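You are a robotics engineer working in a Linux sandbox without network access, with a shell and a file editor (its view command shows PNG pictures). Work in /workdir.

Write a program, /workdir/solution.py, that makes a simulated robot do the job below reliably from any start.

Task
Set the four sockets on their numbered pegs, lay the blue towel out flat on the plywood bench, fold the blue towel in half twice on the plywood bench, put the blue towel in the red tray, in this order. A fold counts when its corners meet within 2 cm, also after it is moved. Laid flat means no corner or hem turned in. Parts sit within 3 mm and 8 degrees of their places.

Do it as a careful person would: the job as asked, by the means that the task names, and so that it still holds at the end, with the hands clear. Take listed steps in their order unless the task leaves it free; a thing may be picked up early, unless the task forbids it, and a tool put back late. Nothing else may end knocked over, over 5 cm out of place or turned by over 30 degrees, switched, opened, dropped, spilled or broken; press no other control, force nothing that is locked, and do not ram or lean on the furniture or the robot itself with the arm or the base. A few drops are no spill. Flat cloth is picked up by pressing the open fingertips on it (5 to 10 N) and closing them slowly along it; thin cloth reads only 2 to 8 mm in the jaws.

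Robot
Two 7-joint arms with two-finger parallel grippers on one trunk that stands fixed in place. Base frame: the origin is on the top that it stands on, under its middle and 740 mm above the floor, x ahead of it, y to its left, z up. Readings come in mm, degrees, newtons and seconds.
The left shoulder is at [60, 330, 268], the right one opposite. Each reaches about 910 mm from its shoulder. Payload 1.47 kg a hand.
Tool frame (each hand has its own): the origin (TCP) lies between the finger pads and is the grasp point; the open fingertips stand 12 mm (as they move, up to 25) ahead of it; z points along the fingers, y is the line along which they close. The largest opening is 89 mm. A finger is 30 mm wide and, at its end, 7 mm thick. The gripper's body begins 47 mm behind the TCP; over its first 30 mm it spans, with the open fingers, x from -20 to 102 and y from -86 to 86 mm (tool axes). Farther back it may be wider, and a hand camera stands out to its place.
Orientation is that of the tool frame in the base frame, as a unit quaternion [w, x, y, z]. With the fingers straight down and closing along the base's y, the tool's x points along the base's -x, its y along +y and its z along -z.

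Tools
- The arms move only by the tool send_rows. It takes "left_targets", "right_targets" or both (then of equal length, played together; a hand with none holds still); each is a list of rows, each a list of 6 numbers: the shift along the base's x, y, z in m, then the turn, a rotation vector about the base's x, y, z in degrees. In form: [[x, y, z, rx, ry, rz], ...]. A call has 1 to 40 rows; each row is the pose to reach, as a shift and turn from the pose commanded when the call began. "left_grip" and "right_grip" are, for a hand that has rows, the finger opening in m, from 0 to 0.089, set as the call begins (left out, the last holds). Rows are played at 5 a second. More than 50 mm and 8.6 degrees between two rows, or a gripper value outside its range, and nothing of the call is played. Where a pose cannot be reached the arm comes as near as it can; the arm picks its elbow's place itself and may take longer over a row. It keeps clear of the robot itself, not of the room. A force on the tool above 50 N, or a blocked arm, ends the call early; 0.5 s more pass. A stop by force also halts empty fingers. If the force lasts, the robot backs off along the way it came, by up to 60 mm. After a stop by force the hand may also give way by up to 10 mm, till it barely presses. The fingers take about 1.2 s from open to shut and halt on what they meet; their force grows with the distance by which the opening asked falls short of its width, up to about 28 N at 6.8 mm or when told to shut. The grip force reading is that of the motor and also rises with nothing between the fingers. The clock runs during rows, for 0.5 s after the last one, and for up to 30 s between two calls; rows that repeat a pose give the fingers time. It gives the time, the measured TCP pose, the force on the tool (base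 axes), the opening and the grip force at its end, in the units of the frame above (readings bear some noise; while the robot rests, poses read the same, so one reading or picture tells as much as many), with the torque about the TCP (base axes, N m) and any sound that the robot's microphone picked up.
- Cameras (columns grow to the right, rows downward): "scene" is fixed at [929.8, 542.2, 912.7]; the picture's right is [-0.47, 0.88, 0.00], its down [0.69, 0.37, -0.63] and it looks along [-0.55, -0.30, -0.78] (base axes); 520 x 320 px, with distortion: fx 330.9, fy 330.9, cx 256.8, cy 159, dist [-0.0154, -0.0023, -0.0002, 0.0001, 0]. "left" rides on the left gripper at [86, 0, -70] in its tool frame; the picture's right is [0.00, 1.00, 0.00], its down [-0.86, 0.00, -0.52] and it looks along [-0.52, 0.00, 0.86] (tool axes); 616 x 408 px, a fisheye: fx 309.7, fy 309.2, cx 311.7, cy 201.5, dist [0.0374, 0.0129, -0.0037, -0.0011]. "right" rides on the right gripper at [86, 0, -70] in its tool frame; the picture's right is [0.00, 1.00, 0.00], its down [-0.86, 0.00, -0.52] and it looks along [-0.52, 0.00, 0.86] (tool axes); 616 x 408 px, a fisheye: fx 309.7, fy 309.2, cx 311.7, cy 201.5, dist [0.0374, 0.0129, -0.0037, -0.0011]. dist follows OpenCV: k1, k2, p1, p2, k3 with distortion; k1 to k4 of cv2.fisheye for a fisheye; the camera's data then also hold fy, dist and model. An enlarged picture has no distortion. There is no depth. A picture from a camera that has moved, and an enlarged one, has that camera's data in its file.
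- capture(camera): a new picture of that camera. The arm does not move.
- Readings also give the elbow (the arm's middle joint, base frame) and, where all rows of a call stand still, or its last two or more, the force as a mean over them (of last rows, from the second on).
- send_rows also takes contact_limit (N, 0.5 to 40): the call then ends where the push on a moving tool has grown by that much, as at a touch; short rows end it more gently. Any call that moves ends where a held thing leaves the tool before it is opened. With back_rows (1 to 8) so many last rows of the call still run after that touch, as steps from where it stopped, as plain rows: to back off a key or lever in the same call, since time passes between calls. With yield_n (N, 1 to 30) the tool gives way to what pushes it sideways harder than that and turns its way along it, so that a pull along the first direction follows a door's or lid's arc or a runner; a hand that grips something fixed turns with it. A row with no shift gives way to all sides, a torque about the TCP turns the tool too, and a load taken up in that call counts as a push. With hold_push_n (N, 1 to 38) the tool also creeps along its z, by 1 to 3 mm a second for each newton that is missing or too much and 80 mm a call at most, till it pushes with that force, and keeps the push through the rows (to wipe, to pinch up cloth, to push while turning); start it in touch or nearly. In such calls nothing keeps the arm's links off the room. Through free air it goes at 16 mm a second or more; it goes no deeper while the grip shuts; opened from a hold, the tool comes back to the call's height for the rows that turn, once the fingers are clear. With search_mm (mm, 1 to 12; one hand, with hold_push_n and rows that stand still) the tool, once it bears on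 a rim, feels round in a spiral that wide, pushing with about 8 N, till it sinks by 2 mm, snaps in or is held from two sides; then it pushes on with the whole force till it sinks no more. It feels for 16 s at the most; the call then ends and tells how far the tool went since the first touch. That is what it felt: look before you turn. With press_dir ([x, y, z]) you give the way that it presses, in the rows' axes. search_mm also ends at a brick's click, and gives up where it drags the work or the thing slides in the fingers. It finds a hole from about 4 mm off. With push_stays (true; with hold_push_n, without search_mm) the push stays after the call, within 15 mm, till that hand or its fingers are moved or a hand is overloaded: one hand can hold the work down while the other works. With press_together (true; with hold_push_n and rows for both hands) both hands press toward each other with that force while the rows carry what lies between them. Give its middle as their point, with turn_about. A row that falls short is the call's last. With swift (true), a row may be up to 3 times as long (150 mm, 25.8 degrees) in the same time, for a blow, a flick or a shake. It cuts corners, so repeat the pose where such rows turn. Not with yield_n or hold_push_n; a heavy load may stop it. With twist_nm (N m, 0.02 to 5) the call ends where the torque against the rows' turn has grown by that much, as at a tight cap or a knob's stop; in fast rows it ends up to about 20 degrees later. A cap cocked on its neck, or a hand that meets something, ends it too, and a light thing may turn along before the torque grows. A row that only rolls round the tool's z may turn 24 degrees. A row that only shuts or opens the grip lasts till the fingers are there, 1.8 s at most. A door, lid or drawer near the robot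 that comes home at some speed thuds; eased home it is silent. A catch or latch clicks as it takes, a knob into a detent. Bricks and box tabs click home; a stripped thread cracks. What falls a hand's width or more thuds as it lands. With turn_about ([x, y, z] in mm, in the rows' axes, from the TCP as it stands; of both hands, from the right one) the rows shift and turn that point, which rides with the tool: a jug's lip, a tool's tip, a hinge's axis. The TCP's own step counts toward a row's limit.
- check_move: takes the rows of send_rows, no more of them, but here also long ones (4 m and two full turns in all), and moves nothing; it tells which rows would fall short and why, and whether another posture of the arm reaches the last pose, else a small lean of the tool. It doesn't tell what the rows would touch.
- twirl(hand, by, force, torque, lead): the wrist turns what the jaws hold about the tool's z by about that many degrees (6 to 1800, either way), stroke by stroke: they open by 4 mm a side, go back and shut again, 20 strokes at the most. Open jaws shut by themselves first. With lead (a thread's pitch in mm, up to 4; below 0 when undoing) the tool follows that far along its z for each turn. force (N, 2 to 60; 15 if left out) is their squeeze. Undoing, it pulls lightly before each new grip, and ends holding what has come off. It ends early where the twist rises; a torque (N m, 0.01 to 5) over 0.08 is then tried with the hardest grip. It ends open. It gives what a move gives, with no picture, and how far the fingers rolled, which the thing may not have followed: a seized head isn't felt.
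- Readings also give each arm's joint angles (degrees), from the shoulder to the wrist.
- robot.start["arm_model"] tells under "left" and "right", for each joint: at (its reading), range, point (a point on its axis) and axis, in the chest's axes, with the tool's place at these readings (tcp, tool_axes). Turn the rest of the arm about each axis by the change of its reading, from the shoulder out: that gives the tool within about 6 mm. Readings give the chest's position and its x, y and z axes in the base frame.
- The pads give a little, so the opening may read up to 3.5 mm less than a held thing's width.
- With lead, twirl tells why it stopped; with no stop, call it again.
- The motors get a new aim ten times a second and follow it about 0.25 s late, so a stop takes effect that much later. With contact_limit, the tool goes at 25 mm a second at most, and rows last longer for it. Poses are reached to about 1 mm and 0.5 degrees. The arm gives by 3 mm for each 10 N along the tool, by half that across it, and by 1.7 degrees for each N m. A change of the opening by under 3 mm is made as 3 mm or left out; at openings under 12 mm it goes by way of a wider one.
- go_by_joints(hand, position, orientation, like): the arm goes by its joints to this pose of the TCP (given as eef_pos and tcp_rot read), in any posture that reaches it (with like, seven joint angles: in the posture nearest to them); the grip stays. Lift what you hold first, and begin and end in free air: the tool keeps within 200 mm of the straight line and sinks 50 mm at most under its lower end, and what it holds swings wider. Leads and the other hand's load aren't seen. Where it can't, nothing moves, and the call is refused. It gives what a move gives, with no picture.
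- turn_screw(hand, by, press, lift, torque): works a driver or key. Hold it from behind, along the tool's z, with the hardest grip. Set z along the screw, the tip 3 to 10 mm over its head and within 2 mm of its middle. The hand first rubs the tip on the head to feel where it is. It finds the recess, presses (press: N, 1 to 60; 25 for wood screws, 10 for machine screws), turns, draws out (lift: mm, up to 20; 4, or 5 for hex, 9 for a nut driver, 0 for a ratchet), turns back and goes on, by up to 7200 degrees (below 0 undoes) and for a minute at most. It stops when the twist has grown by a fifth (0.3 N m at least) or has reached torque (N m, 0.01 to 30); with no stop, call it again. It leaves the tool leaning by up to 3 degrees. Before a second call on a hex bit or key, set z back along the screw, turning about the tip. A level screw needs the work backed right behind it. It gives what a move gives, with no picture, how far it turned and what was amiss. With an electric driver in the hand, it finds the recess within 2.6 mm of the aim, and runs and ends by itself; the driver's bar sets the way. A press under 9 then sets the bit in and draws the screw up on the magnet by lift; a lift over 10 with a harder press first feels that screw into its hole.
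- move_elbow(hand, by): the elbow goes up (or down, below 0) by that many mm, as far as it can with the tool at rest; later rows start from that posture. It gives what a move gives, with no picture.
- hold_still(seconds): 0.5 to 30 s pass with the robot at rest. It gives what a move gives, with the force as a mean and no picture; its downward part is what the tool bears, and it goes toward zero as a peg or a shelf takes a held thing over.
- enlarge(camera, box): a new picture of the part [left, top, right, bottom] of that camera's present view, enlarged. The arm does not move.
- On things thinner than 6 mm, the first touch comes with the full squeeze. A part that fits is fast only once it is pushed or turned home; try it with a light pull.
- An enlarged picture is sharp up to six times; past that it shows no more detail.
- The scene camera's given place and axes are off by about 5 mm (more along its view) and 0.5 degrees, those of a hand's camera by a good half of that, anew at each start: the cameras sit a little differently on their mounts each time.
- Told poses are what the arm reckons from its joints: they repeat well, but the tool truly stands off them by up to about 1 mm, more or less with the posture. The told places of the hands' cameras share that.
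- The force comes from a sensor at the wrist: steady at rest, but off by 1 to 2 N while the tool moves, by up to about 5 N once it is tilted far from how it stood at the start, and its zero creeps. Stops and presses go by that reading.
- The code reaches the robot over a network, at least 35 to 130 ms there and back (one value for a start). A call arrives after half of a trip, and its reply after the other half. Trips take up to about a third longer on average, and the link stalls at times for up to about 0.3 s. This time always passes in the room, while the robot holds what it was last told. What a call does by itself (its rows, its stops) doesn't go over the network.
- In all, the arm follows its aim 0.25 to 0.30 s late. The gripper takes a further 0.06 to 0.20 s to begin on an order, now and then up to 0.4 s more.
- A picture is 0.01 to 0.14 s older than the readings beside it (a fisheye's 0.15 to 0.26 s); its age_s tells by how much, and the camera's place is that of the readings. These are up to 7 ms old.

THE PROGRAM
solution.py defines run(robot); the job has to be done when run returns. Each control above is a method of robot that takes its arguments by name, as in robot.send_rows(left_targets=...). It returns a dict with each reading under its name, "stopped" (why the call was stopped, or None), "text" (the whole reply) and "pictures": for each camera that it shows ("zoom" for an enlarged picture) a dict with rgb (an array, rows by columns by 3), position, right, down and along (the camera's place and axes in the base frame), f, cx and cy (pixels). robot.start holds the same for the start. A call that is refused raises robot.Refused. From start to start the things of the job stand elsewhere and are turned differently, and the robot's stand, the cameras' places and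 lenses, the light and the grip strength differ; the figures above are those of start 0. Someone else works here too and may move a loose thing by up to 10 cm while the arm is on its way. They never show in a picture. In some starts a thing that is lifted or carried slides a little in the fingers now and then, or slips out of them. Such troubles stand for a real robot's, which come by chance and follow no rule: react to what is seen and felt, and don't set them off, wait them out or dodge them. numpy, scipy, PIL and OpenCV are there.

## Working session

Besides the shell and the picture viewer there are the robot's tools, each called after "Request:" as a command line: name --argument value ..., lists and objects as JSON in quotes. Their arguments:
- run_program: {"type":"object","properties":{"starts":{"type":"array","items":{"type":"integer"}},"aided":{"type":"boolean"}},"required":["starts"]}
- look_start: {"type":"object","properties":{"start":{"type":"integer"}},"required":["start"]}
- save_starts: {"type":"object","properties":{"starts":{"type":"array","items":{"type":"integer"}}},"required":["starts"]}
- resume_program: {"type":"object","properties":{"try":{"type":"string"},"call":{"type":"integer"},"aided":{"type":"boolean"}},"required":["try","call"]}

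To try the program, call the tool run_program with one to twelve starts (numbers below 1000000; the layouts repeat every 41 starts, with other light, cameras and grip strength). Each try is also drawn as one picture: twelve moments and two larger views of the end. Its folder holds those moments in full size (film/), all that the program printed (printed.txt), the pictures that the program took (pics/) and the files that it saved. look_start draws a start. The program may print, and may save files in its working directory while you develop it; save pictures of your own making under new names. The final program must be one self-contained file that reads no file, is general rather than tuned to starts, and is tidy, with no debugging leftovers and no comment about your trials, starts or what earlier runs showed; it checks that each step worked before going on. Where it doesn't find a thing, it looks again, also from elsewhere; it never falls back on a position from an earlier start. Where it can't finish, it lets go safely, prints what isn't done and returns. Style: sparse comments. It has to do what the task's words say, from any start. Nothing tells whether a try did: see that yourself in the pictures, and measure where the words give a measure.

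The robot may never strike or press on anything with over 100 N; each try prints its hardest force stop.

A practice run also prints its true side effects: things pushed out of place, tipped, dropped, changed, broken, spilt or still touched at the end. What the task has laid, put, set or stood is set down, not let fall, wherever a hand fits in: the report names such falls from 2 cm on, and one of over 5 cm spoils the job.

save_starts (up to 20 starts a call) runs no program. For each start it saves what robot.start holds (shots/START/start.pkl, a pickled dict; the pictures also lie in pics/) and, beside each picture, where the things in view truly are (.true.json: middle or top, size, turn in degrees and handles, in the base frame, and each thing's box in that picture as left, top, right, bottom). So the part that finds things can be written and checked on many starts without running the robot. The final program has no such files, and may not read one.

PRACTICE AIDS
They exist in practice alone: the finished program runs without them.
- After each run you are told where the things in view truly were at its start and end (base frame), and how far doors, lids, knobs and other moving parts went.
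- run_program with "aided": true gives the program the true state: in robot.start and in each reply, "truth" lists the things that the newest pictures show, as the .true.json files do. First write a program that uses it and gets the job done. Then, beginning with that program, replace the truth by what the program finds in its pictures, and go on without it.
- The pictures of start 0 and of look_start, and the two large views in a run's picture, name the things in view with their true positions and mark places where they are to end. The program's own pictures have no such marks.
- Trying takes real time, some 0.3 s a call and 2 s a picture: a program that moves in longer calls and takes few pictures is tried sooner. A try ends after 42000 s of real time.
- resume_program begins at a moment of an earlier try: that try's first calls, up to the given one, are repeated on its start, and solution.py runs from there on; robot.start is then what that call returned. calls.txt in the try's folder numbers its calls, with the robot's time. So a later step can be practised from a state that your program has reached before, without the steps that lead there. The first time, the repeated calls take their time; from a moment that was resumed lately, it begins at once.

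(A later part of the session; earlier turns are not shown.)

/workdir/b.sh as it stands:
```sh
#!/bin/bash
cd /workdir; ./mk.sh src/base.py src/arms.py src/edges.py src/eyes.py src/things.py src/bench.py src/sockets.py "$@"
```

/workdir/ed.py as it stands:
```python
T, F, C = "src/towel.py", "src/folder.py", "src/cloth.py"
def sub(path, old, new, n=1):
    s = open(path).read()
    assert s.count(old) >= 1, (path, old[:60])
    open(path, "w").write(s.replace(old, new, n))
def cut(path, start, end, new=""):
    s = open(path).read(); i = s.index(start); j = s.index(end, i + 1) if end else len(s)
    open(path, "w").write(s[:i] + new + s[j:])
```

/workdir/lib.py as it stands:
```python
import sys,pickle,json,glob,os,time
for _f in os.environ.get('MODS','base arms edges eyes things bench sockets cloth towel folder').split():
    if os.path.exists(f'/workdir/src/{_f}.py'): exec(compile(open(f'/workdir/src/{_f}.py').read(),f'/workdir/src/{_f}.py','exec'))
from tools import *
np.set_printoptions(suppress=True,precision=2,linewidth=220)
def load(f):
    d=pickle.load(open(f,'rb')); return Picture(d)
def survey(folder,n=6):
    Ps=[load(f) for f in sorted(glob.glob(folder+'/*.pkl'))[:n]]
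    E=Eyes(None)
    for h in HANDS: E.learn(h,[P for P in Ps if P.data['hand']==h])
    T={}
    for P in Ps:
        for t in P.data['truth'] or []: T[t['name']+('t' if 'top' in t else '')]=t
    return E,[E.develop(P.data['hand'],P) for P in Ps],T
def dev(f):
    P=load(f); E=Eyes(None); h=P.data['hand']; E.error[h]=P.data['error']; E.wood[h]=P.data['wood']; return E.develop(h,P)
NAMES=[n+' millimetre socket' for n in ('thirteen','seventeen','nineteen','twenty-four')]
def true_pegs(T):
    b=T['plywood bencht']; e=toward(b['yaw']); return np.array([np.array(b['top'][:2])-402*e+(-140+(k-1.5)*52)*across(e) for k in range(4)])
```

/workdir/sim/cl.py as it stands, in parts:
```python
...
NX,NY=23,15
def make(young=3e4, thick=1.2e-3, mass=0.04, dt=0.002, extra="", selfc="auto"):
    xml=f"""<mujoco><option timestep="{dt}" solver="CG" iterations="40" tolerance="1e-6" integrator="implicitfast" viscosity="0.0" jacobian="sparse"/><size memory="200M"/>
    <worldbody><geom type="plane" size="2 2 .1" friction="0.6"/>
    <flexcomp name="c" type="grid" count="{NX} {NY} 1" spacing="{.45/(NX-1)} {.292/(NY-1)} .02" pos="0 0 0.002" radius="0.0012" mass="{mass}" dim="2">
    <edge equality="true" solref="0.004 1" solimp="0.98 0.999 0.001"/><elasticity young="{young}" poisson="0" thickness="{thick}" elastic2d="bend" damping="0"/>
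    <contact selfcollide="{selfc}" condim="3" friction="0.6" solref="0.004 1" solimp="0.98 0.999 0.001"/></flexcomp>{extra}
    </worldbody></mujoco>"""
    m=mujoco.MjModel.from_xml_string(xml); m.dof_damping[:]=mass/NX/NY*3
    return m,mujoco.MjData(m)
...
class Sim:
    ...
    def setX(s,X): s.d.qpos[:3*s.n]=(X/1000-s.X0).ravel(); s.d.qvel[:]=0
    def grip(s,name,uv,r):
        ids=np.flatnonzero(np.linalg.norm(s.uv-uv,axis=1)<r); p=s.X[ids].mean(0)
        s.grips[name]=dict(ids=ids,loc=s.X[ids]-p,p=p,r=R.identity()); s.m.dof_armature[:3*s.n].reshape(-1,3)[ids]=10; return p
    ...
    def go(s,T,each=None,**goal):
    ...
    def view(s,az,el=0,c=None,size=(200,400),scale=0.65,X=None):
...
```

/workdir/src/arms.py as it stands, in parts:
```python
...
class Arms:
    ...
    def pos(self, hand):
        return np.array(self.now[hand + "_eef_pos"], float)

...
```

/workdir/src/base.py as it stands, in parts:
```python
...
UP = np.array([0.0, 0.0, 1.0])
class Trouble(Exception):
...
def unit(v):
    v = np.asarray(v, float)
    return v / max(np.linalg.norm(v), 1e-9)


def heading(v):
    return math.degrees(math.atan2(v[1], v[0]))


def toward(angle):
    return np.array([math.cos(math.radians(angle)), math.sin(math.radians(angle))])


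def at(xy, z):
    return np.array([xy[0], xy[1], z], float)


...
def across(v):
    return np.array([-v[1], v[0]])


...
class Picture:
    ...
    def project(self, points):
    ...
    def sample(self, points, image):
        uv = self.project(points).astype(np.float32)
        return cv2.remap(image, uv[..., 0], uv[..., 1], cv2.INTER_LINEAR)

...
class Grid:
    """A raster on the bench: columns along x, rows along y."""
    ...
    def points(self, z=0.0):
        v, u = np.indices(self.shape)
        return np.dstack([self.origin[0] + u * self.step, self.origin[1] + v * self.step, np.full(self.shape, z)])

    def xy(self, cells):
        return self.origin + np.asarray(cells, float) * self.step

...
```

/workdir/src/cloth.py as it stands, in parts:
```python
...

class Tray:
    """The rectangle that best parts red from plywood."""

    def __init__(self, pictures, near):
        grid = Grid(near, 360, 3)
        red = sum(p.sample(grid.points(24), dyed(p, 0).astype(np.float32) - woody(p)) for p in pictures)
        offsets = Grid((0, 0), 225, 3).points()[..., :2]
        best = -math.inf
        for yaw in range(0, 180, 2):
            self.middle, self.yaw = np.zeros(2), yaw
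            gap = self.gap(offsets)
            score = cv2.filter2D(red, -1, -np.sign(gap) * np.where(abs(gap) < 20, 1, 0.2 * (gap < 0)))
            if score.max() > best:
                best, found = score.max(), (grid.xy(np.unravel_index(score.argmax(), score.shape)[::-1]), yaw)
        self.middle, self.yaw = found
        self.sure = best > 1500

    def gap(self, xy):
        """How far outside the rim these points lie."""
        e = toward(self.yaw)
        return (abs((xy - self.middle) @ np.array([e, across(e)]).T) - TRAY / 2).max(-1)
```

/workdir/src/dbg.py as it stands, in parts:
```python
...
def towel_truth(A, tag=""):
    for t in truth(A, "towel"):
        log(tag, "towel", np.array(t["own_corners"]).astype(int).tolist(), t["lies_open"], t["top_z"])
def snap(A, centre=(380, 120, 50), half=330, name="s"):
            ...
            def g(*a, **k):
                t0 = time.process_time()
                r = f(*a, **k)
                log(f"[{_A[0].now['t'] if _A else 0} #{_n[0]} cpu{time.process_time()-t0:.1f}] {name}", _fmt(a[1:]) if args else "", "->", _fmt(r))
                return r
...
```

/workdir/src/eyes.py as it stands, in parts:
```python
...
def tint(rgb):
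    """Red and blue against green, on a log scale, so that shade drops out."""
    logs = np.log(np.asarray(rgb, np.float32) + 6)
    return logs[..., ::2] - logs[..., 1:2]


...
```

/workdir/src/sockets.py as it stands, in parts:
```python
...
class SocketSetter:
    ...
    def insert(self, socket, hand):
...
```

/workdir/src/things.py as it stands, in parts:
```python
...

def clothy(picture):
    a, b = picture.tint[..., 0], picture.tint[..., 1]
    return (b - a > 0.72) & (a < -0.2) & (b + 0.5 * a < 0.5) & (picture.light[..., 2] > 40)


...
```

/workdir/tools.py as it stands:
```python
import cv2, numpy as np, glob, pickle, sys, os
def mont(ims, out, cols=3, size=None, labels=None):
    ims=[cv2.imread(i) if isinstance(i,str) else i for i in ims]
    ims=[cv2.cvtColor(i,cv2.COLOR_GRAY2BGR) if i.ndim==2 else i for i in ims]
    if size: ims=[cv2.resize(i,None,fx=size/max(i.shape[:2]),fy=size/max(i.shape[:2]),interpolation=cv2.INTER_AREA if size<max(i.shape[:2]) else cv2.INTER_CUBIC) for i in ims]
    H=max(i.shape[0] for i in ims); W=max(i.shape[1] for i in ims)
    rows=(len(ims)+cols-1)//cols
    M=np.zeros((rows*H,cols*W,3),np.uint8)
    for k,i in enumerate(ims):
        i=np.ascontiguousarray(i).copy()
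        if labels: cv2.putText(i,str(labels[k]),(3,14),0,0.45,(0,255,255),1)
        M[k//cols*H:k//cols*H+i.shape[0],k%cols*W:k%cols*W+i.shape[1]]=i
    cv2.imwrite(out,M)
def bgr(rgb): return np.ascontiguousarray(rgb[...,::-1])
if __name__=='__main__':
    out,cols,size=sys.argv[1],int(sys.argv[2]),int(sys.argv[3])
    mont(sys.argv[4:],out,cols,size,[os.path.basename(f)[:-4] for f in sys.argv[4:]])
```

Request:
run_program --starts '[1,13,2]' --aided true

```text
start 1: the program ran to its end; ended at 108 s after 72 calls; force stops 0; side effects: shop towel is still touched; picture: runs/082_start1/film.png
truly, at the start (base frame, mm): thirteen millimetre socket middle [214.0, 53.0, 19.0], turned 105.0 degrees; seventeen millimetre socket middle [307.0, 3.0, 19.0], turned -24.0 degrees; nineteen millimetre socket middle [269.0, -128.0, 19.0], turned 45.0 degrees; twenty-four millimetre socket middle [165.0, 97.0, 19.0], turned -89.0 degrees; blue towel middle [378.0, 228.0, 15.0], its own corners [[322.0, 214.0, 1.0], [474.0, 193.0, 1.0], [456.0, 256.0, 13.0], [237.0, 257.0, 1.0]], 25% lying open; plywood bench top [318.0, 247.0, 0.0], turned 45.0 degrees; red tray top [630.0, 457.0, 4.0], turned 27.0 degrees; red tray middle [630.0, 457.0, 15.0], turned 27.0 degrees
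truly, at the end (base frame, mm): thirteen millimetre socket middle [214.0, 53.0, 19.0], turned 105.0 degrees; seventeen millimetre socket middle [285.0, 34.0, 19.0], turned -21.0 degrees; nineteen millimetre socket middle [269.0, -128.0, 19.0], turned 45.0 degrees; twenty-four millimetre socket middle [165.0, 97.0, 19.0], turned -89.0 degrees; blue towel middle [298.0, 19.0, 265.0], its own corners [[299.0, -262.0, 329.0], [291.0, 118.0, 116.0], [300.0, 307.0, 316.0], [321.0, -82.0, 115.0]], 15% lying open; plywood bench top [318.0, 247.0, 0.0], turned 45.0 degrees; red tray top [630.0, 457.0, 4.0], turned 27.0 degrees

start 13: the program ran to its end; ended at 132 s after 88 calls; force stops 0; side effects: shop towel is still touched; picture: runs/082_start13/film.png
truly, at the start (base frame, mm): thirteen millimetre socket middle [444.0, -233.0, 19.0], turned 101.0 degrees; seventeen millimetre socket middle [431.0, -165.0, 19.0], turned -53.0 degrees; nineteen millimetre socket middle [367.0, -175.0, 19.0], turned -102.0 degrees; twenty-four millimetre socket middle [262.0, -132.0, 19.0], turned -151.0 degrees; blue towel middle [294.0, 134.0, 15.0], its own corners [[261.0, 77.0, 2.0], [385.0, 172.0, 1.0], [333.0, 204.0, 15.0], [176.0, 36.0, 1.0]], 25% lying open; plywood bench top [150.0, 100.0, 0.0], turned 90.0 degrees; red tray top [254.0, 539.0, 4.0], turned 78.0 degrees; red tray middle [254.0, 539.0, 15.0], turned 78.0 degrees
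truly, at the end (base frame, mm): thirteen millimetre socket middle [444.0, -233.0, 19.0], turned 101.0 degrees; seventeen millimetre socket middle [431.0, -165.0, 19.0], turned -53.0 degrees; nineteen millimetre socket middle [367.0, -175.0, 19.0], turned -102.0 degrees; twenty-four millimetre socket middle [262.0, -132.0, 19.0], turned -151.0 degrees; blue towel middle [271.0, -4.0, 285.0], its own corners [[235.0, -97.0, 118.0], [286.0, 286.0, 308.0], [306.0, 17.0, 200.0], [278.0, -278.0, 338.0]], 26% lying open; plywood bench top [150.0, 100.0, 0.0], turned 90.0 degrees; red tray top [254.0, 539.0, 4.0], turned 78.0 degrees; red tray middle [254.0, 539.0, 15.0], turned 78.0 degrees

start 2: the program ran to its end; ended at 109 s after 76 calls; force stops 1, the hardest at 90 N; side effects: none; picture: runs/082_start2/film.png
truly, at the start (base frame, mm): thirteen millimetre socket middle [350.0, 121.0, 19.0], turned 144.0 degrees; seventeen millimetre socket middle [129.0, 98.0, 19.0], turned 173.0 degrees; nineteen millimetre socket middle [217.0, -82.0, 19.0], turned 142.0 degrees; twenty-four millimetre socket middle [267.0, -21.0, 19.0], turned 171.0 degrees; blue towel middle [246.0, -216.0, 15.0], its own corners [[253.0, -162.0, 1.0], [166.0, -295.0, 1.0], [230.0, -305.0, 19.0], [325.0, -88.0, 1.0]], 26% lying open; plywood bench top [300.0, -250.0, 0.0], turned -90.0 degrees; red tray top [208.0, -663.0, 4.0], turned -92.0 degrees; red tray middle [208.0, -663.0, 15.0], turned -92.0 degrees
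truly, at the end (base frame, mm): thirteen millimetre socket middle [350.0, 121.0, 19.0], turned 144.0 degrees; seventeen millimetre socket middle [129.0, 98.0, 19.0], turned 173.0 degrees; nineteen millimetre socket middle [217.0, -82.0, 19.0], turned 142.0 degrees; twenty-four millimetre socket middle [267.0, -21.0, 19.0], turned 171.0 degrees; blue towel middle [300.0, -201.0, 16.0], its own corners [[280.0, -219.0, 33.0], [284.0, -237.0, 1.0], [298.0, -145.0, 1.0], [390.0, -290.0, 1.0]], 22% lying open; plywood bench top [300.0, -250.0, 0.0], turned -90.0 degrees; red tray top [208.0, -663.0, 4.0], turned -92.0 degrees; red tray middle [208.0, -663.0, 15.0], turned -92.0 degrees
```

```bash
cd /workdir && for s in 1 13 2; do echo == $s; sed -n '/LOOK/,$p' runs/082_start$s/log.txt | grep -vE "^s towel|^ +\{'(left|right)': (89|60|36)|^ T" | cut -c1-230 | sed -E 's/ +/ /g' | if [ $s = 1 ]; then cat; else grep -E "HALT|shut|TROU|span|hold_push"; fi; done; python3 tools.py tmp/m.png 5 320 runs/082_start1/pics/*zoom.png runs/082_start13/pics/*zoom.png  runs/082_start2/pics/*zoom.png
```

```text
== 1
[14.3 #1] LOOK Sheet(area 24.5 box 249x202 hid 0 ([382. 140.] a126 f19) ([516. 218.] a92 f5) ([489. 270.] a127 f13) ([389. 318.] a110 f13) ([268. 301.] a111 f10) ([214. 244.] a92 f4)) misfit [193, 102, 74]
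 HALT stopped in row 2 (left hand): the force on the tool changed by as much as was asked; the commanded pose now lies on the row's line, as far along as th {'contact_limit': 4} l t 22.6 [448.9 234.7 30.5] [-14. 0. -0.] F [
 {'left': 0} {'hold_push_n': 7, 'press_dir': [0, 0, -1]} l t 29.6 [449.1 234.8 29.1] [-14. 0. 0.] F [-0.9 0.2 6.9] w 2.1 4.2 q [ 6 10 7 144 -3 27 2] ez 548.2
[29.6 #2 cpu0.7] take -> {left: ([448.2 235.2 24. -14.4 0. -0. ], Spot)}
spot [300. 20.] [360. 140.]
high l t 34.2 [284.5 38.8 683.2] [-52. 46. -59.] F [-1. -1.2 -1.7] w 2.1 4.2 q [ 26 -52 11 121 34 39 -24] ez 487.7
view r t 39.0 [ 259.6 -103.4 200.2] [-90. -0. 60.] F [-1. 0.1 -0.6] w 88.7 0.0 q [-13 -51 23 174 81 81 56] ez 489.0
view r t 42.3 [326.2 -85. 200.6] [-60. -30. 52.] F [-1.3 -1. -0.7] w 88.7 0.1 q [-18 -6 28 141 57 83 40] ez 564.0
view r t 45.6 [373.8 -38. 200.4] [-30. -52. 30.] F [-0.6 -2. -0.7] w 88.7 0.1 q [-11 25 35 107 32 91 45] ez 514.0
pre r t 49.6 [324.1 -22.4 126.9] [-55. -63. 90.] F [ 8.2 -9.6 33.2] w 60.0 0.0 q [-20 50 33 123 58 90 22] ez 421.0
at r t 51.2 [271.5 43.3 146.6] [-55. -63. 90.] F [-1.3 -1.6 -1.5] w 60.0 0.0 q [-16 52 39 128 67 85 18] ez 416.2
 {'right': 0} r t 57.9 [271.4 43.3 146.6] [-55. -63. 90.] F [-1.6 -1.6 -1. ] w 2.9 11.4 q [-16 52 39 128 67 85 18] ez 416.2
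shut r t 59.0 [271.4 43.3 146.6] [-55. -63. 90.] F [-1.4 -1.8 -1.3] w 2.9 11.7 q [-16 52 39 128 67 85 18] ez 416.2
level r t 64.1 [299.4 -79.4 330.7] [-90. 0. 0.] F [-0.4 0.4 -0.1] w 2.9 12.0 q [-28 -49 48 122 34 94 101] ez 487.0
 {'left': 30} l t 65.3 [298.7 150.9 356.8] [30. 0. 0.] F [0. 0.3 0. ] w 30.0 0.0 q [ -3 -40 26 126 17 91 47] ez 520.9
high r t 76.7 [286.9 0.8 796. ] [56. 42. 62.] F [-1.6 2.1 -1.2] w 3.2 12.4 q [ 11 -36 18 89 39 54 -23] ez 535.0
view l t 81.2 [309. 138.6 330.1] [ 90. -0. -60.] F [-1.2 -0.8 -1.1] w 88.7 0.0 q [-19 -46 10 154 65 93 68] ez 507.1
view l t 84.5 [373.6 121.1 330.1] [ 60. -30. -52.] F [-0.9 -0.7 -0.9] w 88.7 0.0 q [-14 -8 15 122 52 101 53] ez 565.1
view l t 88.0 [422.1 73.3 329.8] [ 30. -52. -30.] F [-0.8 -0.5 -1. ] w 88.7 0.1 q [ -4 23 22 85 36 114 52] ez 518.0
pre l t 92.0 [359.7 81.9 246.8] [ 55. -63. -90.] F [-0.6 -1.7 -1.5] w 60.0 0.1 q [-18 32 22 124 65 113 30] ez 490.8
at l t 93.6 [314.1 16.7 276.3] [ 55. -63. -90.] F [-0.6 -1.6 -1.8] w 60.0 0.1 q [-14 23 28 132 75 109 30] ez 519.0
 {'left': 0} l t 97.1 [314.1 16.6 276.2] [ 55. -63. -90.] F [-0.7 -1.6 -1.7] w 2.9 28.3 q [-14 23 28 132 75 109 30] ez 519.0
shut l t 98.2 [314. 16.7 276.2] [ 55. -63. -90.] F [-0.5 -1.5 -1.7] w 2.9 27.9 q [-14 23 28 132 75 109 30] ez 519.0
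 {'contact_limit': 2.2} l t 107.6 [299.5 285.3 336.8] [90. 0. 0.] F [ 0.1 -0.6 -0.5] w 2.5 28.0 q [-34 -54 25 136 20 96 73] ez 477.2
 {'contact_limit': 2.2} r t 107.6 [ 299.5 -244.4 340. ] [-90. 0. 0.] F [ 0.1 1.1 -0.2] w 2.9 11.8 q [-37 -57 31 133 26 99 75] ez 465.0
span (array([300., 20.]), 90.0, 530.0)
== 13
 HALT stopped in row 2 (right hand): the force on the tool changed by as much as was asked; the commanded pose now lies on the row's line, as far along as t {'contact_limit': 4} r t 39.2 [221.2 68.1 26.9] [55. 0. -0.] F [ 0.
 {'right': 0} {'hold_push_n': 7, 'press_dir': [0, 0, -1]} r t 42.3 [222.4 67.5 26.2] [56. 0. 0.] F [ 0.8 -1.8 7.1] w 0.0 19.4 q [ 89 15 -20 137 11 28 4] ez 537.0
 HALT stopped in row 2 (right hand): the force on the tool changed by as much as was asked; the commanded pose now lies on the row's line, as far along as t {'contact_limit': 4} r t 45.1 [220.6 68.1 25.9] [55. 0. 0.] F [-0.
 {'right': 44.0} {'hold_push_n': 9.799999999999999, 'press_dir': [0, 0, -1]} r t 46.4 [220.9 68.1 25. ] [55. 0. 0.] F [-0.2 -2.4 10.4] w 44.9 2.3 q [ 89 16 -20 137 10 28 6] ez 536.9
 {'right': 0} {'hold_push_n': 9.799999999999999, 'press_dir': [0, 0, -1]} r t 52.2 [221. 68.8 26.6] [55. 0. 0.] F [ 0.8 -1.8 10.5] w 3.1 3.3 q [ 88 15 -19 137 10 28 5] ez 538.0
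shut l t 79.3 [319.6 69.2 326.1] [ 55. -63. -90.] F [-0.4 0.5 1. ] w 1.6 25.6 q [ -8 13 13 134 74 121 35] ez 542.1
shut r t 121.6 [316.2 -13.6 284.7] [-55. -63. 90.] F [-0.5 0.4 0. ] w 2.0 25.9 q [ 56 28 -47 131 90 136 29] ez 509.0
span (array([280., 0.]), 90.0, 530.0)
== 2
 HALT stopped in row 2 (right hand): the force on the tool changed by as much as was asked; the commanded pose now lies on the row's line, as far along as t {'contact_limit': 4} r t 36.0 [ 294.3 -130.6 27.3] [69. 0. 0.] F [
 {'right': 0} {'hold_push_n': 7, 'press_dir': [0, 0, -1]} r t 39.7 [ 295.2 -129.9 26.9] [69. 0. 0.] F [ 0.4 -1.3 7.2] w 0.0 22.7 q [ 12 -4 29 162 6 21 -33] ez 564.0
 HALT stopped in row 2 (right hand): the force on the tool changed by as much as was asked; the commanded pose now lies on the row's line, as far along as t {'contact_limit': 4} r t 42.0 [ 293.4 -131.5 26.7] [70. -0. -0.] F [
 {'right': 44.0} {'hold_push_n': 9.799999999999999, 'press_dir': [0, 0, -1]} r t 43.2 [ 293.8 -131.5 26.4] [70. -0. -0.] F [-1.8 -1.4 10.4] w 44.5 2.0 q [ 12 -4 30 162 5 22 -33] ez 562.8
 {'right': 0} {'hold_push_n': 9.799999999999999, 'press_dir': [0, 0, -1]} r t 49.1 [ 294.2 -130.5 27.6] [70. 0. -0.] F [ 0.5 -0.1 6.2] w 2.5 5.0 q [ 12 -4 30 162 5 22 -33] ez 563.8
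shut l t 75.2 [265. -99.8 275. ] [ 55. -63. -90.] F [ 0.2 -0.2 0.2] w 0.0 23.1 q [-14 31 50 132 85 89 28] ez 501.0
 HALT stopped in row 5 (right hand): the force on the tool passed its limit at 90 N (the readings are from after the stop); the commanded pose is now the me {'right': 60} r t 109.4 [ 384.5 -301.8 56.9] [-34. -47. 40.] F [-2.
TROUBLE a move was cut short: stopped in row 5 (right hand): the force on the tool passed its limit at 90 N (the readings are from after the stop); the commanded pose is now the measured one
```

View /workdir/tmp/m.png

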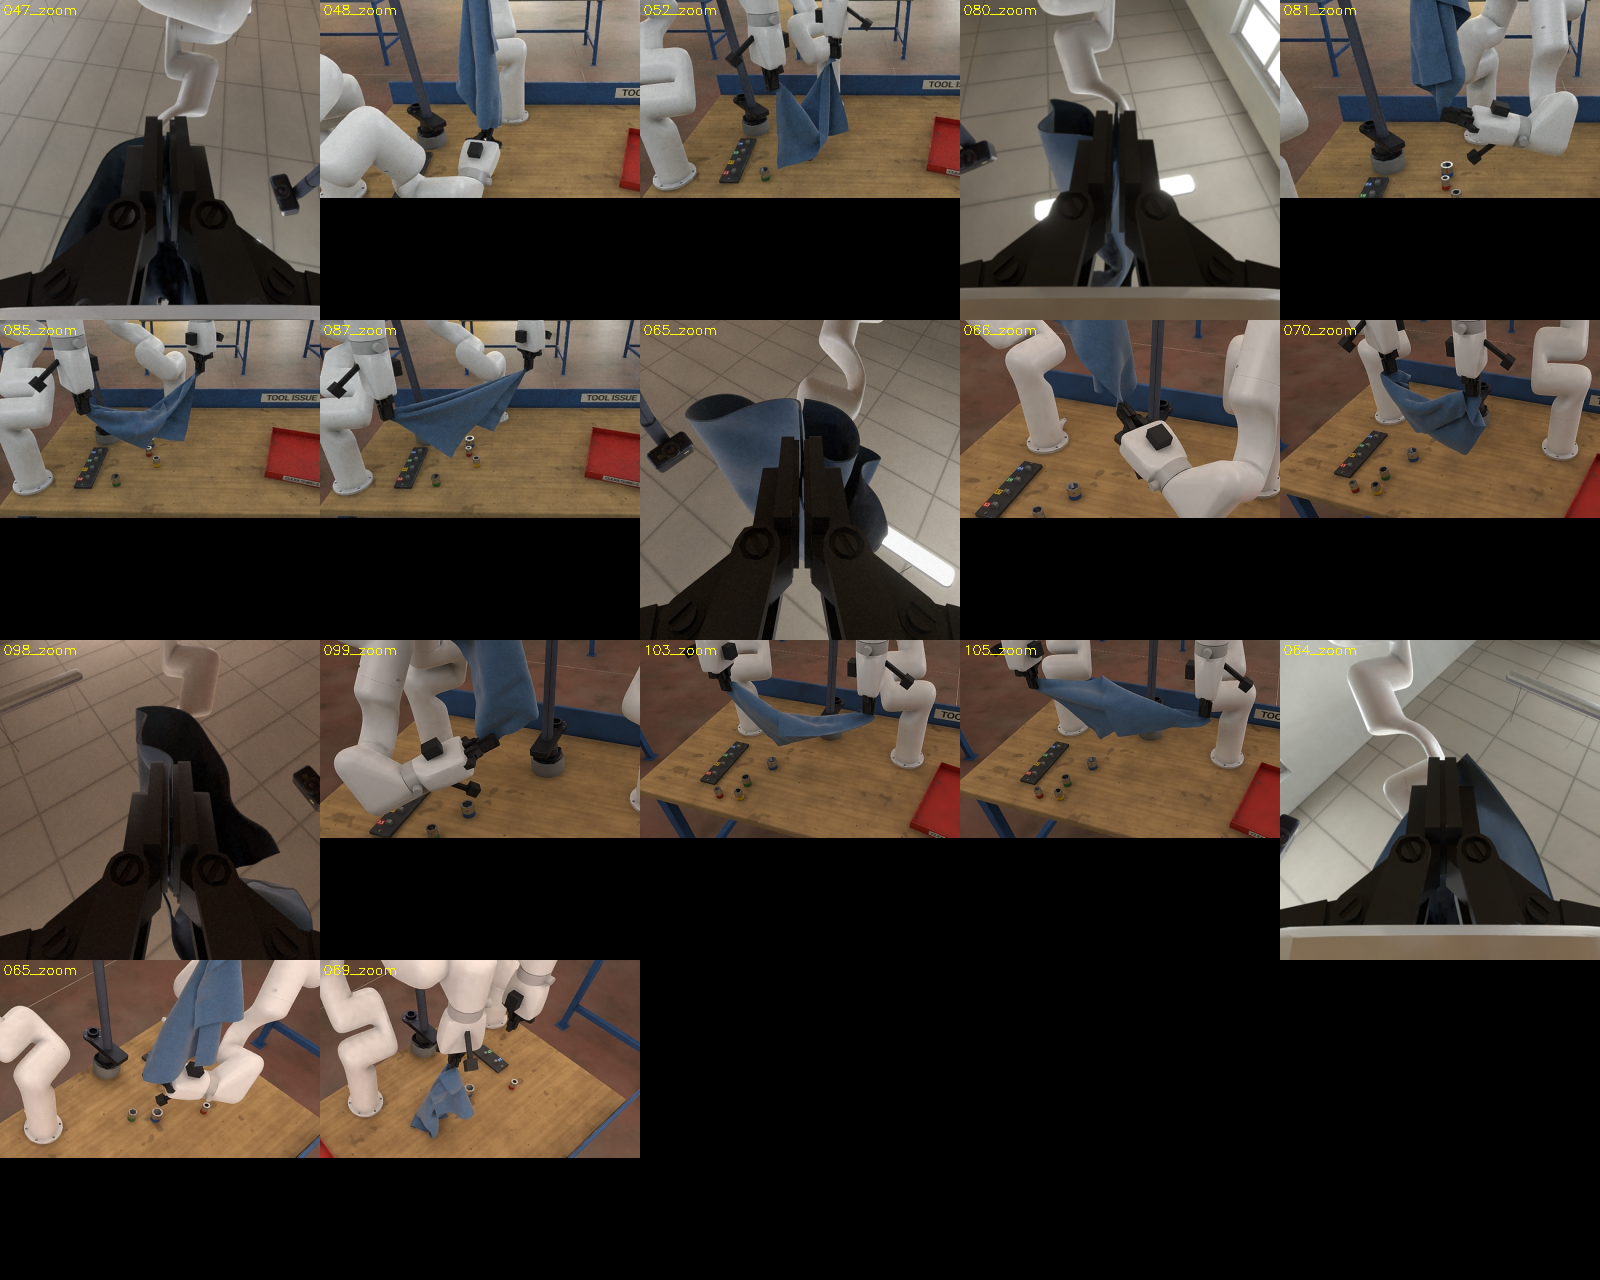

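```bash
cd /workdir && cat > tmp/hv.py <<'E'
import sys,re,os; sys.path.insert(0,'/workdir')
from lib import *
ims=[];lab=[]
for spec in sys.argv[2:]:
    d='runs/'+spec.replace('_','_start')
    for f in sorted(glob.glob(d+'/*.pkl')):
        D=pickle.load(open(f,'rb'))
        if 'aim' not in D or np.hypot(*D['aim'][4:])<40: continue
        P=dev(f); im=bgr(P.rgb); m=clothy(P).astype(np.uint8)
        cv2.drawContours(im,cv2.findContours(m,cv2.RETR_LIST,cv2.CHAIN_APPROX_NONE)[0],-1,(0,255,0),1)
        for t in P.data['truth'] or []:
            if 'towel' in t['name']:
                for q in t['own_corners']: cv2.circle(im,tuple(P.project(np.array(q)).round().astype(int).tolist()),4,(0,255,255),1)
        ims.append(np.ascontiguousarray(im[::-1,::-1])); lab.append(spec+' '+os.path.basename(f)[:3])
cols=int(sys.argv[1]); mont(ims,'tmp/m.png',cols,1600//cols,lab)
E
python3 tmp/hv.py 4 082_1 082_13 082_2
```

```text
(no output)
```

View /workdir/tmp/m.png

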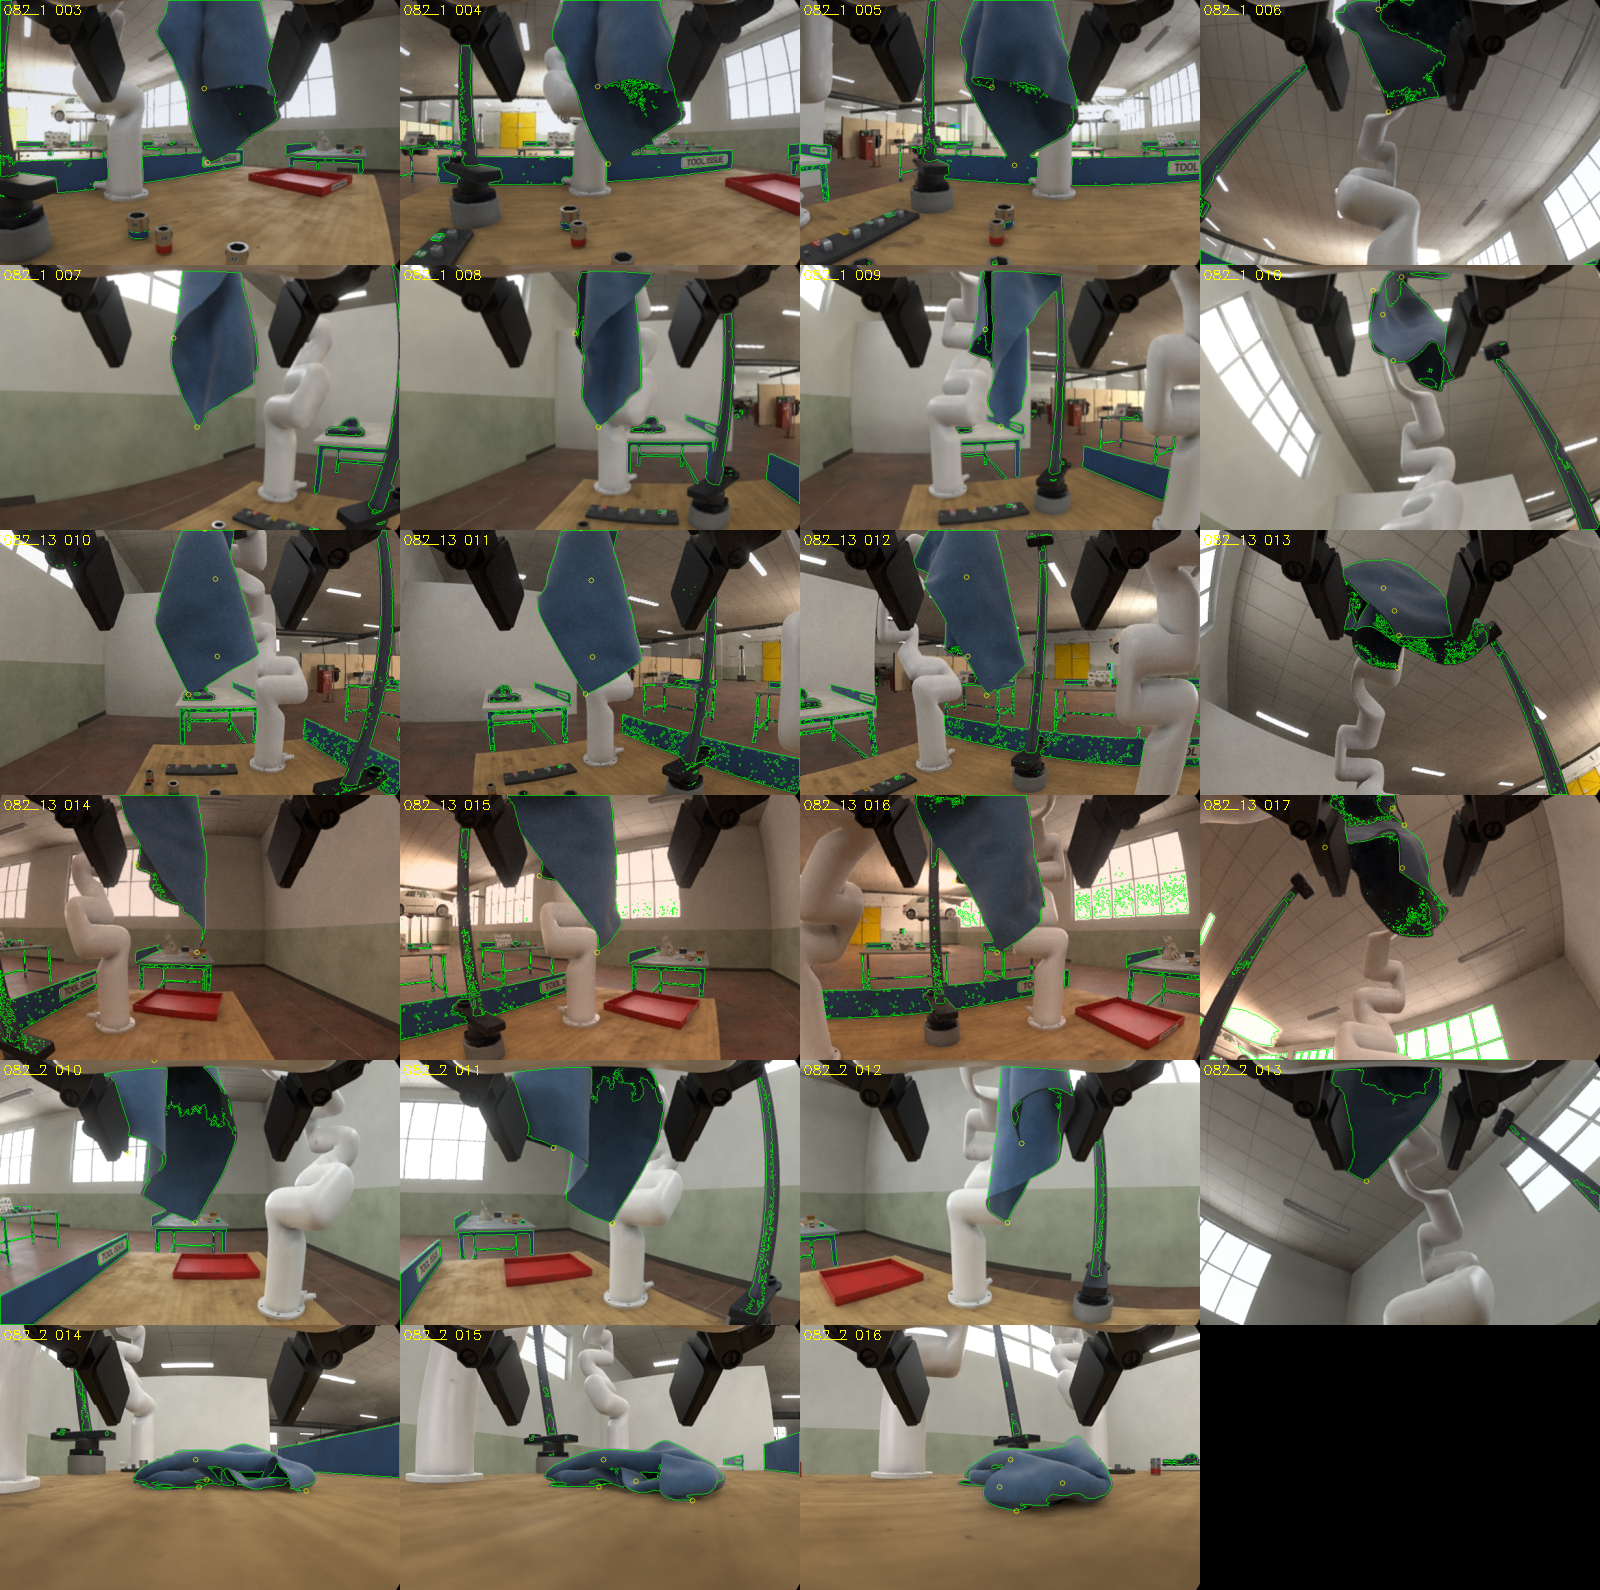

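```bash
cd /workdir/sim && sed -i 's/<edge equality="true" solref="0.004 1" solimp="0.98 0.999 0.001"/<edge equality="true" solref="0.005 1" solimp="0.95 0.99 0.001"/; s/radius="0.0012"/radius="0.0018"/; s/friction="0.6" solref="0.004 1" solimp="0.98 0.999 0.001"/friction="0.8" solref="0.006 1" solimp="0.9 0.99 0.001"/' cl.py && cat > d1.py <<'E'
from cl import *
from multiprocessing import Pool
import pickle
def frame(s,k):
    X=s.X; c=s.C[k]; su=1 if s.uv[c,0]<1 else -1; sv=1 if s.uv[c,1]<1 else -1
    a=X[c+su*NY]-X[c]; b=X[c+sv]-X[c]; x=a+b; x/=np.linalg.norm(x); z=np.cross(a,b)*su*sv; z/=np.linalg.norm(z)
    return R.from_matrix(np.array([x,np.cross(z,x),z]).T)
def one(seed):
    rng=np.random.default_rng(seed); s=Sim(young=rng.choice([1e4,2e4,3e4])); k=seed%2
    s.grip('a',s.uv[s.C[k]],32); f0=frame(s,k)
    down=R.from_matrix(np.array([[0,0,-1],[0,1,0],[1,0,0]]).T)
    s.setX((down*f0.inv()).apply(s.X-s.grips['a']['p'])+[0,0,1000]+np.c_[np.sin(s.uv@rng.normal(0,.008,2)+rng.normal())*np.linalg.norm(s.uv-s.uv[s.C[k]],axis=1)*.05,np.zeros((s.n,2))])
    s.grip('a',s.uv[s.C[k]],32); s.go(2.5); fa=frame(s,k); s.grip('b',s.uv[s.C[k+2]],32); fb=frame(s,k+2)
    q=s.d.qpos.copy(); G={h:dict(g) for h,g in s.grips.items()}; out=[]; ims=[s.view(0,-89,size=(160,160),scale=.6)]
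    for name,roll in (('vert',90),('flat',0)):
      for flip in (0,1):
        s.d.qpos[:]=q; s.d.qvel[:]=0; s.grips={h:dict(g) for h,g in G.items()}
        az=rng.uniform(0,2*np.pi); e=np.array([np.cos(az),np.sin(az),0]); tip=R.from_rotvec(np.cross([0,0,1],e)*np.pi/2); mid=np.array([0,0,700.])
        rolls={}
        for h,f in (('a',fa),('b',fb)):
            n=(tip*f).apply([0,0,1]); now=np.degrees(np.arctan2(n@np.cross(e,[0,0,1]),n[2])); rolls[h]=(roll-now+90)%180-90
        if flip: h=max(rolls,key=lambda h:abs(rolls[h])); rolls[h]-=180*np.sign(rolls[h])
        rot={h:R.from_rotvec(e*np.radians(rolls[h]))*tip for h in rolls}
        def to(T,span,dz=0): s.go(T,a=(mid+e*span/2+[0,0,dz],rot['a']),b=(mid-e*span/2+[0,0,dz],rot['b']))
        def depth(): return (700-s.X[[s.C[k+1],s.C[(k+3)%4]],2]).round().astype(int).tolist()
        to(2,430); to(.8,505); s.go(.5); r=[depth()]; ims.append(s.view(np.degrees(az)+90,10,size=(180,160),scale=.33))
        for _ in range(2): to(.4,400); to(.4,505)
        s.go(.8); r.append(depth()); ims.append(s.view(np.degrees(az)+90,10,size=(180,160),scale=.33)); out.append((name,flip,r))
    print(seed,out,flush=True); cv2.imwrite(f'd1_{seed}.png',np.hstack(ims))
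if __name__=='__main__':
    with Pool(2) as P: P.map(one,range(10),1)
E
nohup timeout 2400 python3 d1.py > d1.txt 2>&1 &
cd /workdir && python3 - <<'E'
from ed import *
sub(C,'class Tray:','''class Tail:
    """The lowest corner of the hanging towel, carved out of its silhouettes."""

    def __init__(self, pictures, xy):
        grid, levels = Grid(xy, 140, 2.5), np.arange(205, 560, 2.5)
        masks = [cv2.dilate(cv2.medianBlur(clothy(p, 22).astype(np.uint8), 5), np.ones((3, 7))) for p in pictures]
        solid = np.array([np.all([p.sample(grid.points(z), m) for p, m in zip(pictures, masks)], 0) for z in levels])
        labels, count = ndimage.label(solid)
        body = labels == 1 + np.argmax(np.bincount(labels.ravel(), minlength=2)[1:])
        if body.sum() < 600:
            raise Trouble("the hanging towel is not in sight")
        first = np.flatnonzero(body.any((1, 2)))[0]
        labels = ndimage.label(body[first:first + 11])[0]
        sections = [grid.xy(np.argwhere(level == labels[0].max())[:, ::-1]) for level in labels]
        self.z, self.xy = levels[first], sections[min(7, len(sections) - 1)].mean(0)
        sights = np.array([heading(p.pos[:2] - self.xy) for p in pictures])
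        self.widths = widths = np.array([np.ptp(sections[-1] @ toward(sight + 90)) for sight in sights])

        def misfit(angle):
            shares = abs(np.sin(np.radians(angle - sights)))
            return optimize.nnls(np.c_[np.r_[shares, 0.2, 0], np.r_[shares * 0 + 1, 0, 0.4]], np.r_[widths, 0.2 * 45, 0.4 * 6])[1]

        self.plane = min(range(0, 180, 5), key=misfit)


class Tray:''')
sub('src/things.py','def clothy(picture):','def clothy(picture, darkest=40):')
sub('src/things.py','(picture.light[..., 2] > 40)','(picture.light[..., 2] > darkest)')
E
cat > tmp/tl.py <<'E'
import sys; sys.path.insert(0,'/workdir')
from lib import *
for r,ns in (('082_start1',(3,7)),('082_start13',(10,14)),('082_start2',(10,))):
    for n in ns:
        Ps=[dev(glob.glob(f'runs/{r}/{k:03d}_*.pkl')[0]) for k in range(n,n+3)]
        C=np.array([t for t in Ps[1].data['truth'] if 'towel' in t['name']][0]['own_corners']); t0=time.time()
        T=Tail(Ps,(290,10)); print(r,n,C[np.argmin(C[:,2])],T.xy,T.z,T.widths,T.plane,round(time.time()-t0,1))
E
python3 tmp/tl.py
```

```text
082_start1 3 [267.  45. 130.] [290.3   52.99] 205.0 [120.13 118.65 145.85] 35 0.9
082_start1 7 [312.  12. 263.] [307.62  13.5 ] 262.5 [47.18 48.47 49.37] 145 0.6
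082_start13 10 [317.  65. 310.] [300.12  61.53] 307.5 [71.23 62.32 63.22] 160 0.6
082_start13 14 [315.  -8. 273.] [315.94  13.75] 295.0 [30.05 52.97 82.27] 80 0.6
082_start2 10 [ 262. -104.  260.] [292.69 -96.85] 265.0 [73.9  58.43 44.25] 0 0.9
```

```bash
cd /workdir && for s in 1 13 2; do grep -E "^ T" runs/082_start$s/log.txt | cut -c1-85 | sed -n 2,9p; echo; done; cat sim/d1.txt; cat > tmp/tl2.py <<'E'
import sys; sys.path.insert(0,'/workdir')
from lib import *
ims=[]
for r,ns in (('082_start1',(3,7)),('082_start13',(10,14)),('082_start2',(10,))):
    for n in ns:
        for k in range(n,n+3):
            P=dev(glob.glob(f'runs/{r}/{k:03d}_*.pkl')[0]); C=np.array([t for t in P.data['truth'] if 'towel' in t['name']][0]['own_corners']); c=C[np.argmin(C[:,2])]
            e=at(across(unit(P.pos[:2]-c[:2])),0); g=Grid((0,20),70,0.8).points()
            pts=c+g[...,:1]*e+g[...,1:2]*UP; im=cv2.convertScaleAbs(bgr(P.sample(pts,P.rgb)),alpha=1.4); m=P.sample(pts,cv2.medianBlur(clothy(P,22).astype(np.uint8),5))
            cv2.drawContours(im,cv2.findContours(m,cv2.RETR_LIST,cv2.CHAIN_APPROX_NONE)[0],-1,(0,255,0),1); cv2.circle(im,(87,62),2,(0,255,255)); ims.append(np.ascontiguousarray(im[::-1]))
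mont(ims,'tmp/m.png',9)
E
python3 tmp/tl2.py
```

```text
 T [[275, 52, 130], [345, 3, 401], [291, 8, 672], [270, 20, 218]] 0.08 672.0 01,23,03
 T [[267, 45, 130], [349, 18, 401], [295, 6, 671], [272, 12, 217]] 0.09 671.0 01,23,0
 T [[269, 47, 130], [349, 13, 401], [294, 6, 671], [272, 15, 217]] 0.09 671.0 01,23,0
 T [[255, 60, 136], [348, 20, 401], [295, 6, 671], [273, 15, 217]] 0.08 671.0 01,23,0
 T [[295, 13, 810], [340, 8, 370], [312, 12, 263], [299, -50, 542]] 0.08 810.0 01,23,
 T [[295, 12, 810], [340, 9, 370], [312, 12, 263], [301, -50, 542]] 0.08 810.0 01,23,
 T [[295, 12, 810], [340, 9, 370], [312, 12, 263], [301, -50, 542]] 0.08 810.0 01,23,
 T [[295, 12, 811], [339, 10, 370], [311, 5, 263], [301, -50, 542]] 0.08 811.0 01,23,

 T [[277, 3, 478], [315, 66, 309], [276, 7, 356], [292, -11, 588]] 0.11 698.0 01,23,0
 T [[277, 3, 478], [317, 65, 310], [276, 7, 356], [292, -11, 588]] 0.11 698.0 01,23,0
 T [[277, 3, 478], [317, 65, 310], [276, 7, 356], [292, -11, 588]] 0.11 698.0 01,23,0
 T [[277, 3, 478], [310, 56, 309], [276, 7, 356], [292, -11, 588]] 0.11 698.0 01,23,0
 T [[249, -38, 366], [292, -6, 808], [311, 12, 516], [314, -8, 273]] 0.12 808.0 01,23
 T [[249, -38, 366], [292, -6, 808], [311, 12, 516], [315, -8, 273]] 0.12 808.0 01,23
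 T [[249, -39, 366], [292, -6, 808], [311, 12, 516], [315, -8, 273]] 0.12 808.0 01,23
 T [[249, -39, 366], [292, -6, 808], [311, 12, 516], [315, -8, 273]] 0.12 808.0 01,23

 T [[333, -85, 461], [281, -112, 260], [341, -45, 330], [344, -59, 630]] 0.09 701.0 0
 T [[324, -94, 462], [262, -104, 260], [348, -65, 332], [345, -61, 631]] 0.1 702.0 01
 T [[325, -88, 461], [264, -104, 259], [347, -49, 331], [344, -60, 630]] 0.09 702.0 0
 T [[327, -89, 461], [262, -136, 266], [339, -53, 330], [344, -60, 630]] 0.1 702.0 01
 T [[280, -219, 33], [284, -237, 1], [298, -145, 1], [390, -290, 1]] 0.22 58.0 01,23,
 T [[280, -219, 33], [284, -237, 1], [298, -145, 1], [390, -290, 1]] 0.22 58.0 01,23,
 T [[280, -219, 33], [284, -237, 1], [298, -145, 1], [390, -290, 1]] 0.22 58.0 01,23,
```

View /workdir/tmp/m.png

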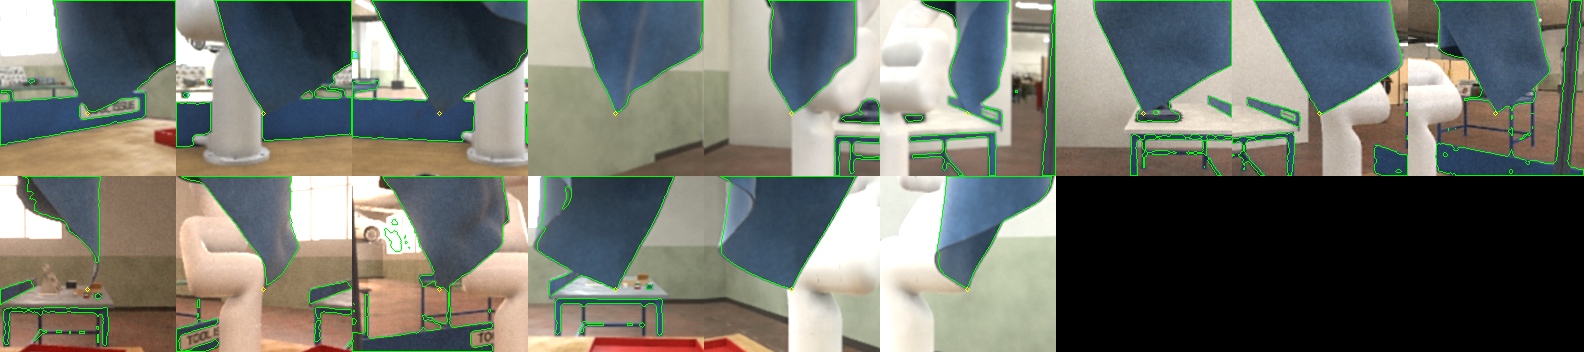

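```bash
cd /workdir && cat > tmp/tl3.py <<'E'
import sys; sys.path.insert(0,'/workdir')
from lib import *
ims=[]
for r,ns in (('082_start1',(4,9)),('082_start13',(12,16)),('082_start2',(10,12))):
    for k in ns:
            P=dev(glob.glob(f'runs/{r}/{k:03d}_*.pkl')[0]); t=cv2.GaussianBlur(P.tint,(0,0),1); v=(t[...,1]-t[...,0])
            w=tint(P.data['wood']); print(r,k,'neutral',round(w[0]-w[1],2),'towel',np.percentile(v[230:330,280:330][clothy(P,22)[230:330,280:330]],[3,20,50,90]))
            im=cv2.applyColorMap(np.clip((v-0.4)*255/1.2,0,255).astype(np.uint8),cv2.COLORMAP_JET); ims.append(np.ascontiguousarray(im[::-1,::-1]))
mont(ims,'tmp/m.png',3,450)
E
python3 tmp/tl3.py; cat sim/d1.txt
```

```text
082_start1 4 neutral 0.58 towel [0.82 0.89 1.04 1.13]
082_start1 9 neutral 0.62 towel [0.82 0.96 1.12 1.22]
082_start13 12 neutral 0.67 towel [0.83 0.98 1.03 1.11]
082_start13 16 neutral 0.84 towel [1.   1.08 1.11 1.15]
082_start2 10 neutral 0.57 towel [0.92 0.96 1.   1.02]
082_start2 12 neutral 0.57 towel [0.76 0.9  1.02 1.11]
1 [('vert', 0, [[230, 257], [231, 258]]), ('vert', 1, [[250, 250], [250, 250]]), ('flat', 0, [[207, 56], [214, -9]]), ('flat', 1, [[233, 253], [234, 253]])]
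0 [('vert', 0, [[259, 141], [259, 140]]), ('vert', 1, [[253, 145], [254, 171]]), ('flat', 0, [[241, 248], [249, 250]]), ('flat', 1, [[251, 146], [252, 148]])]
```

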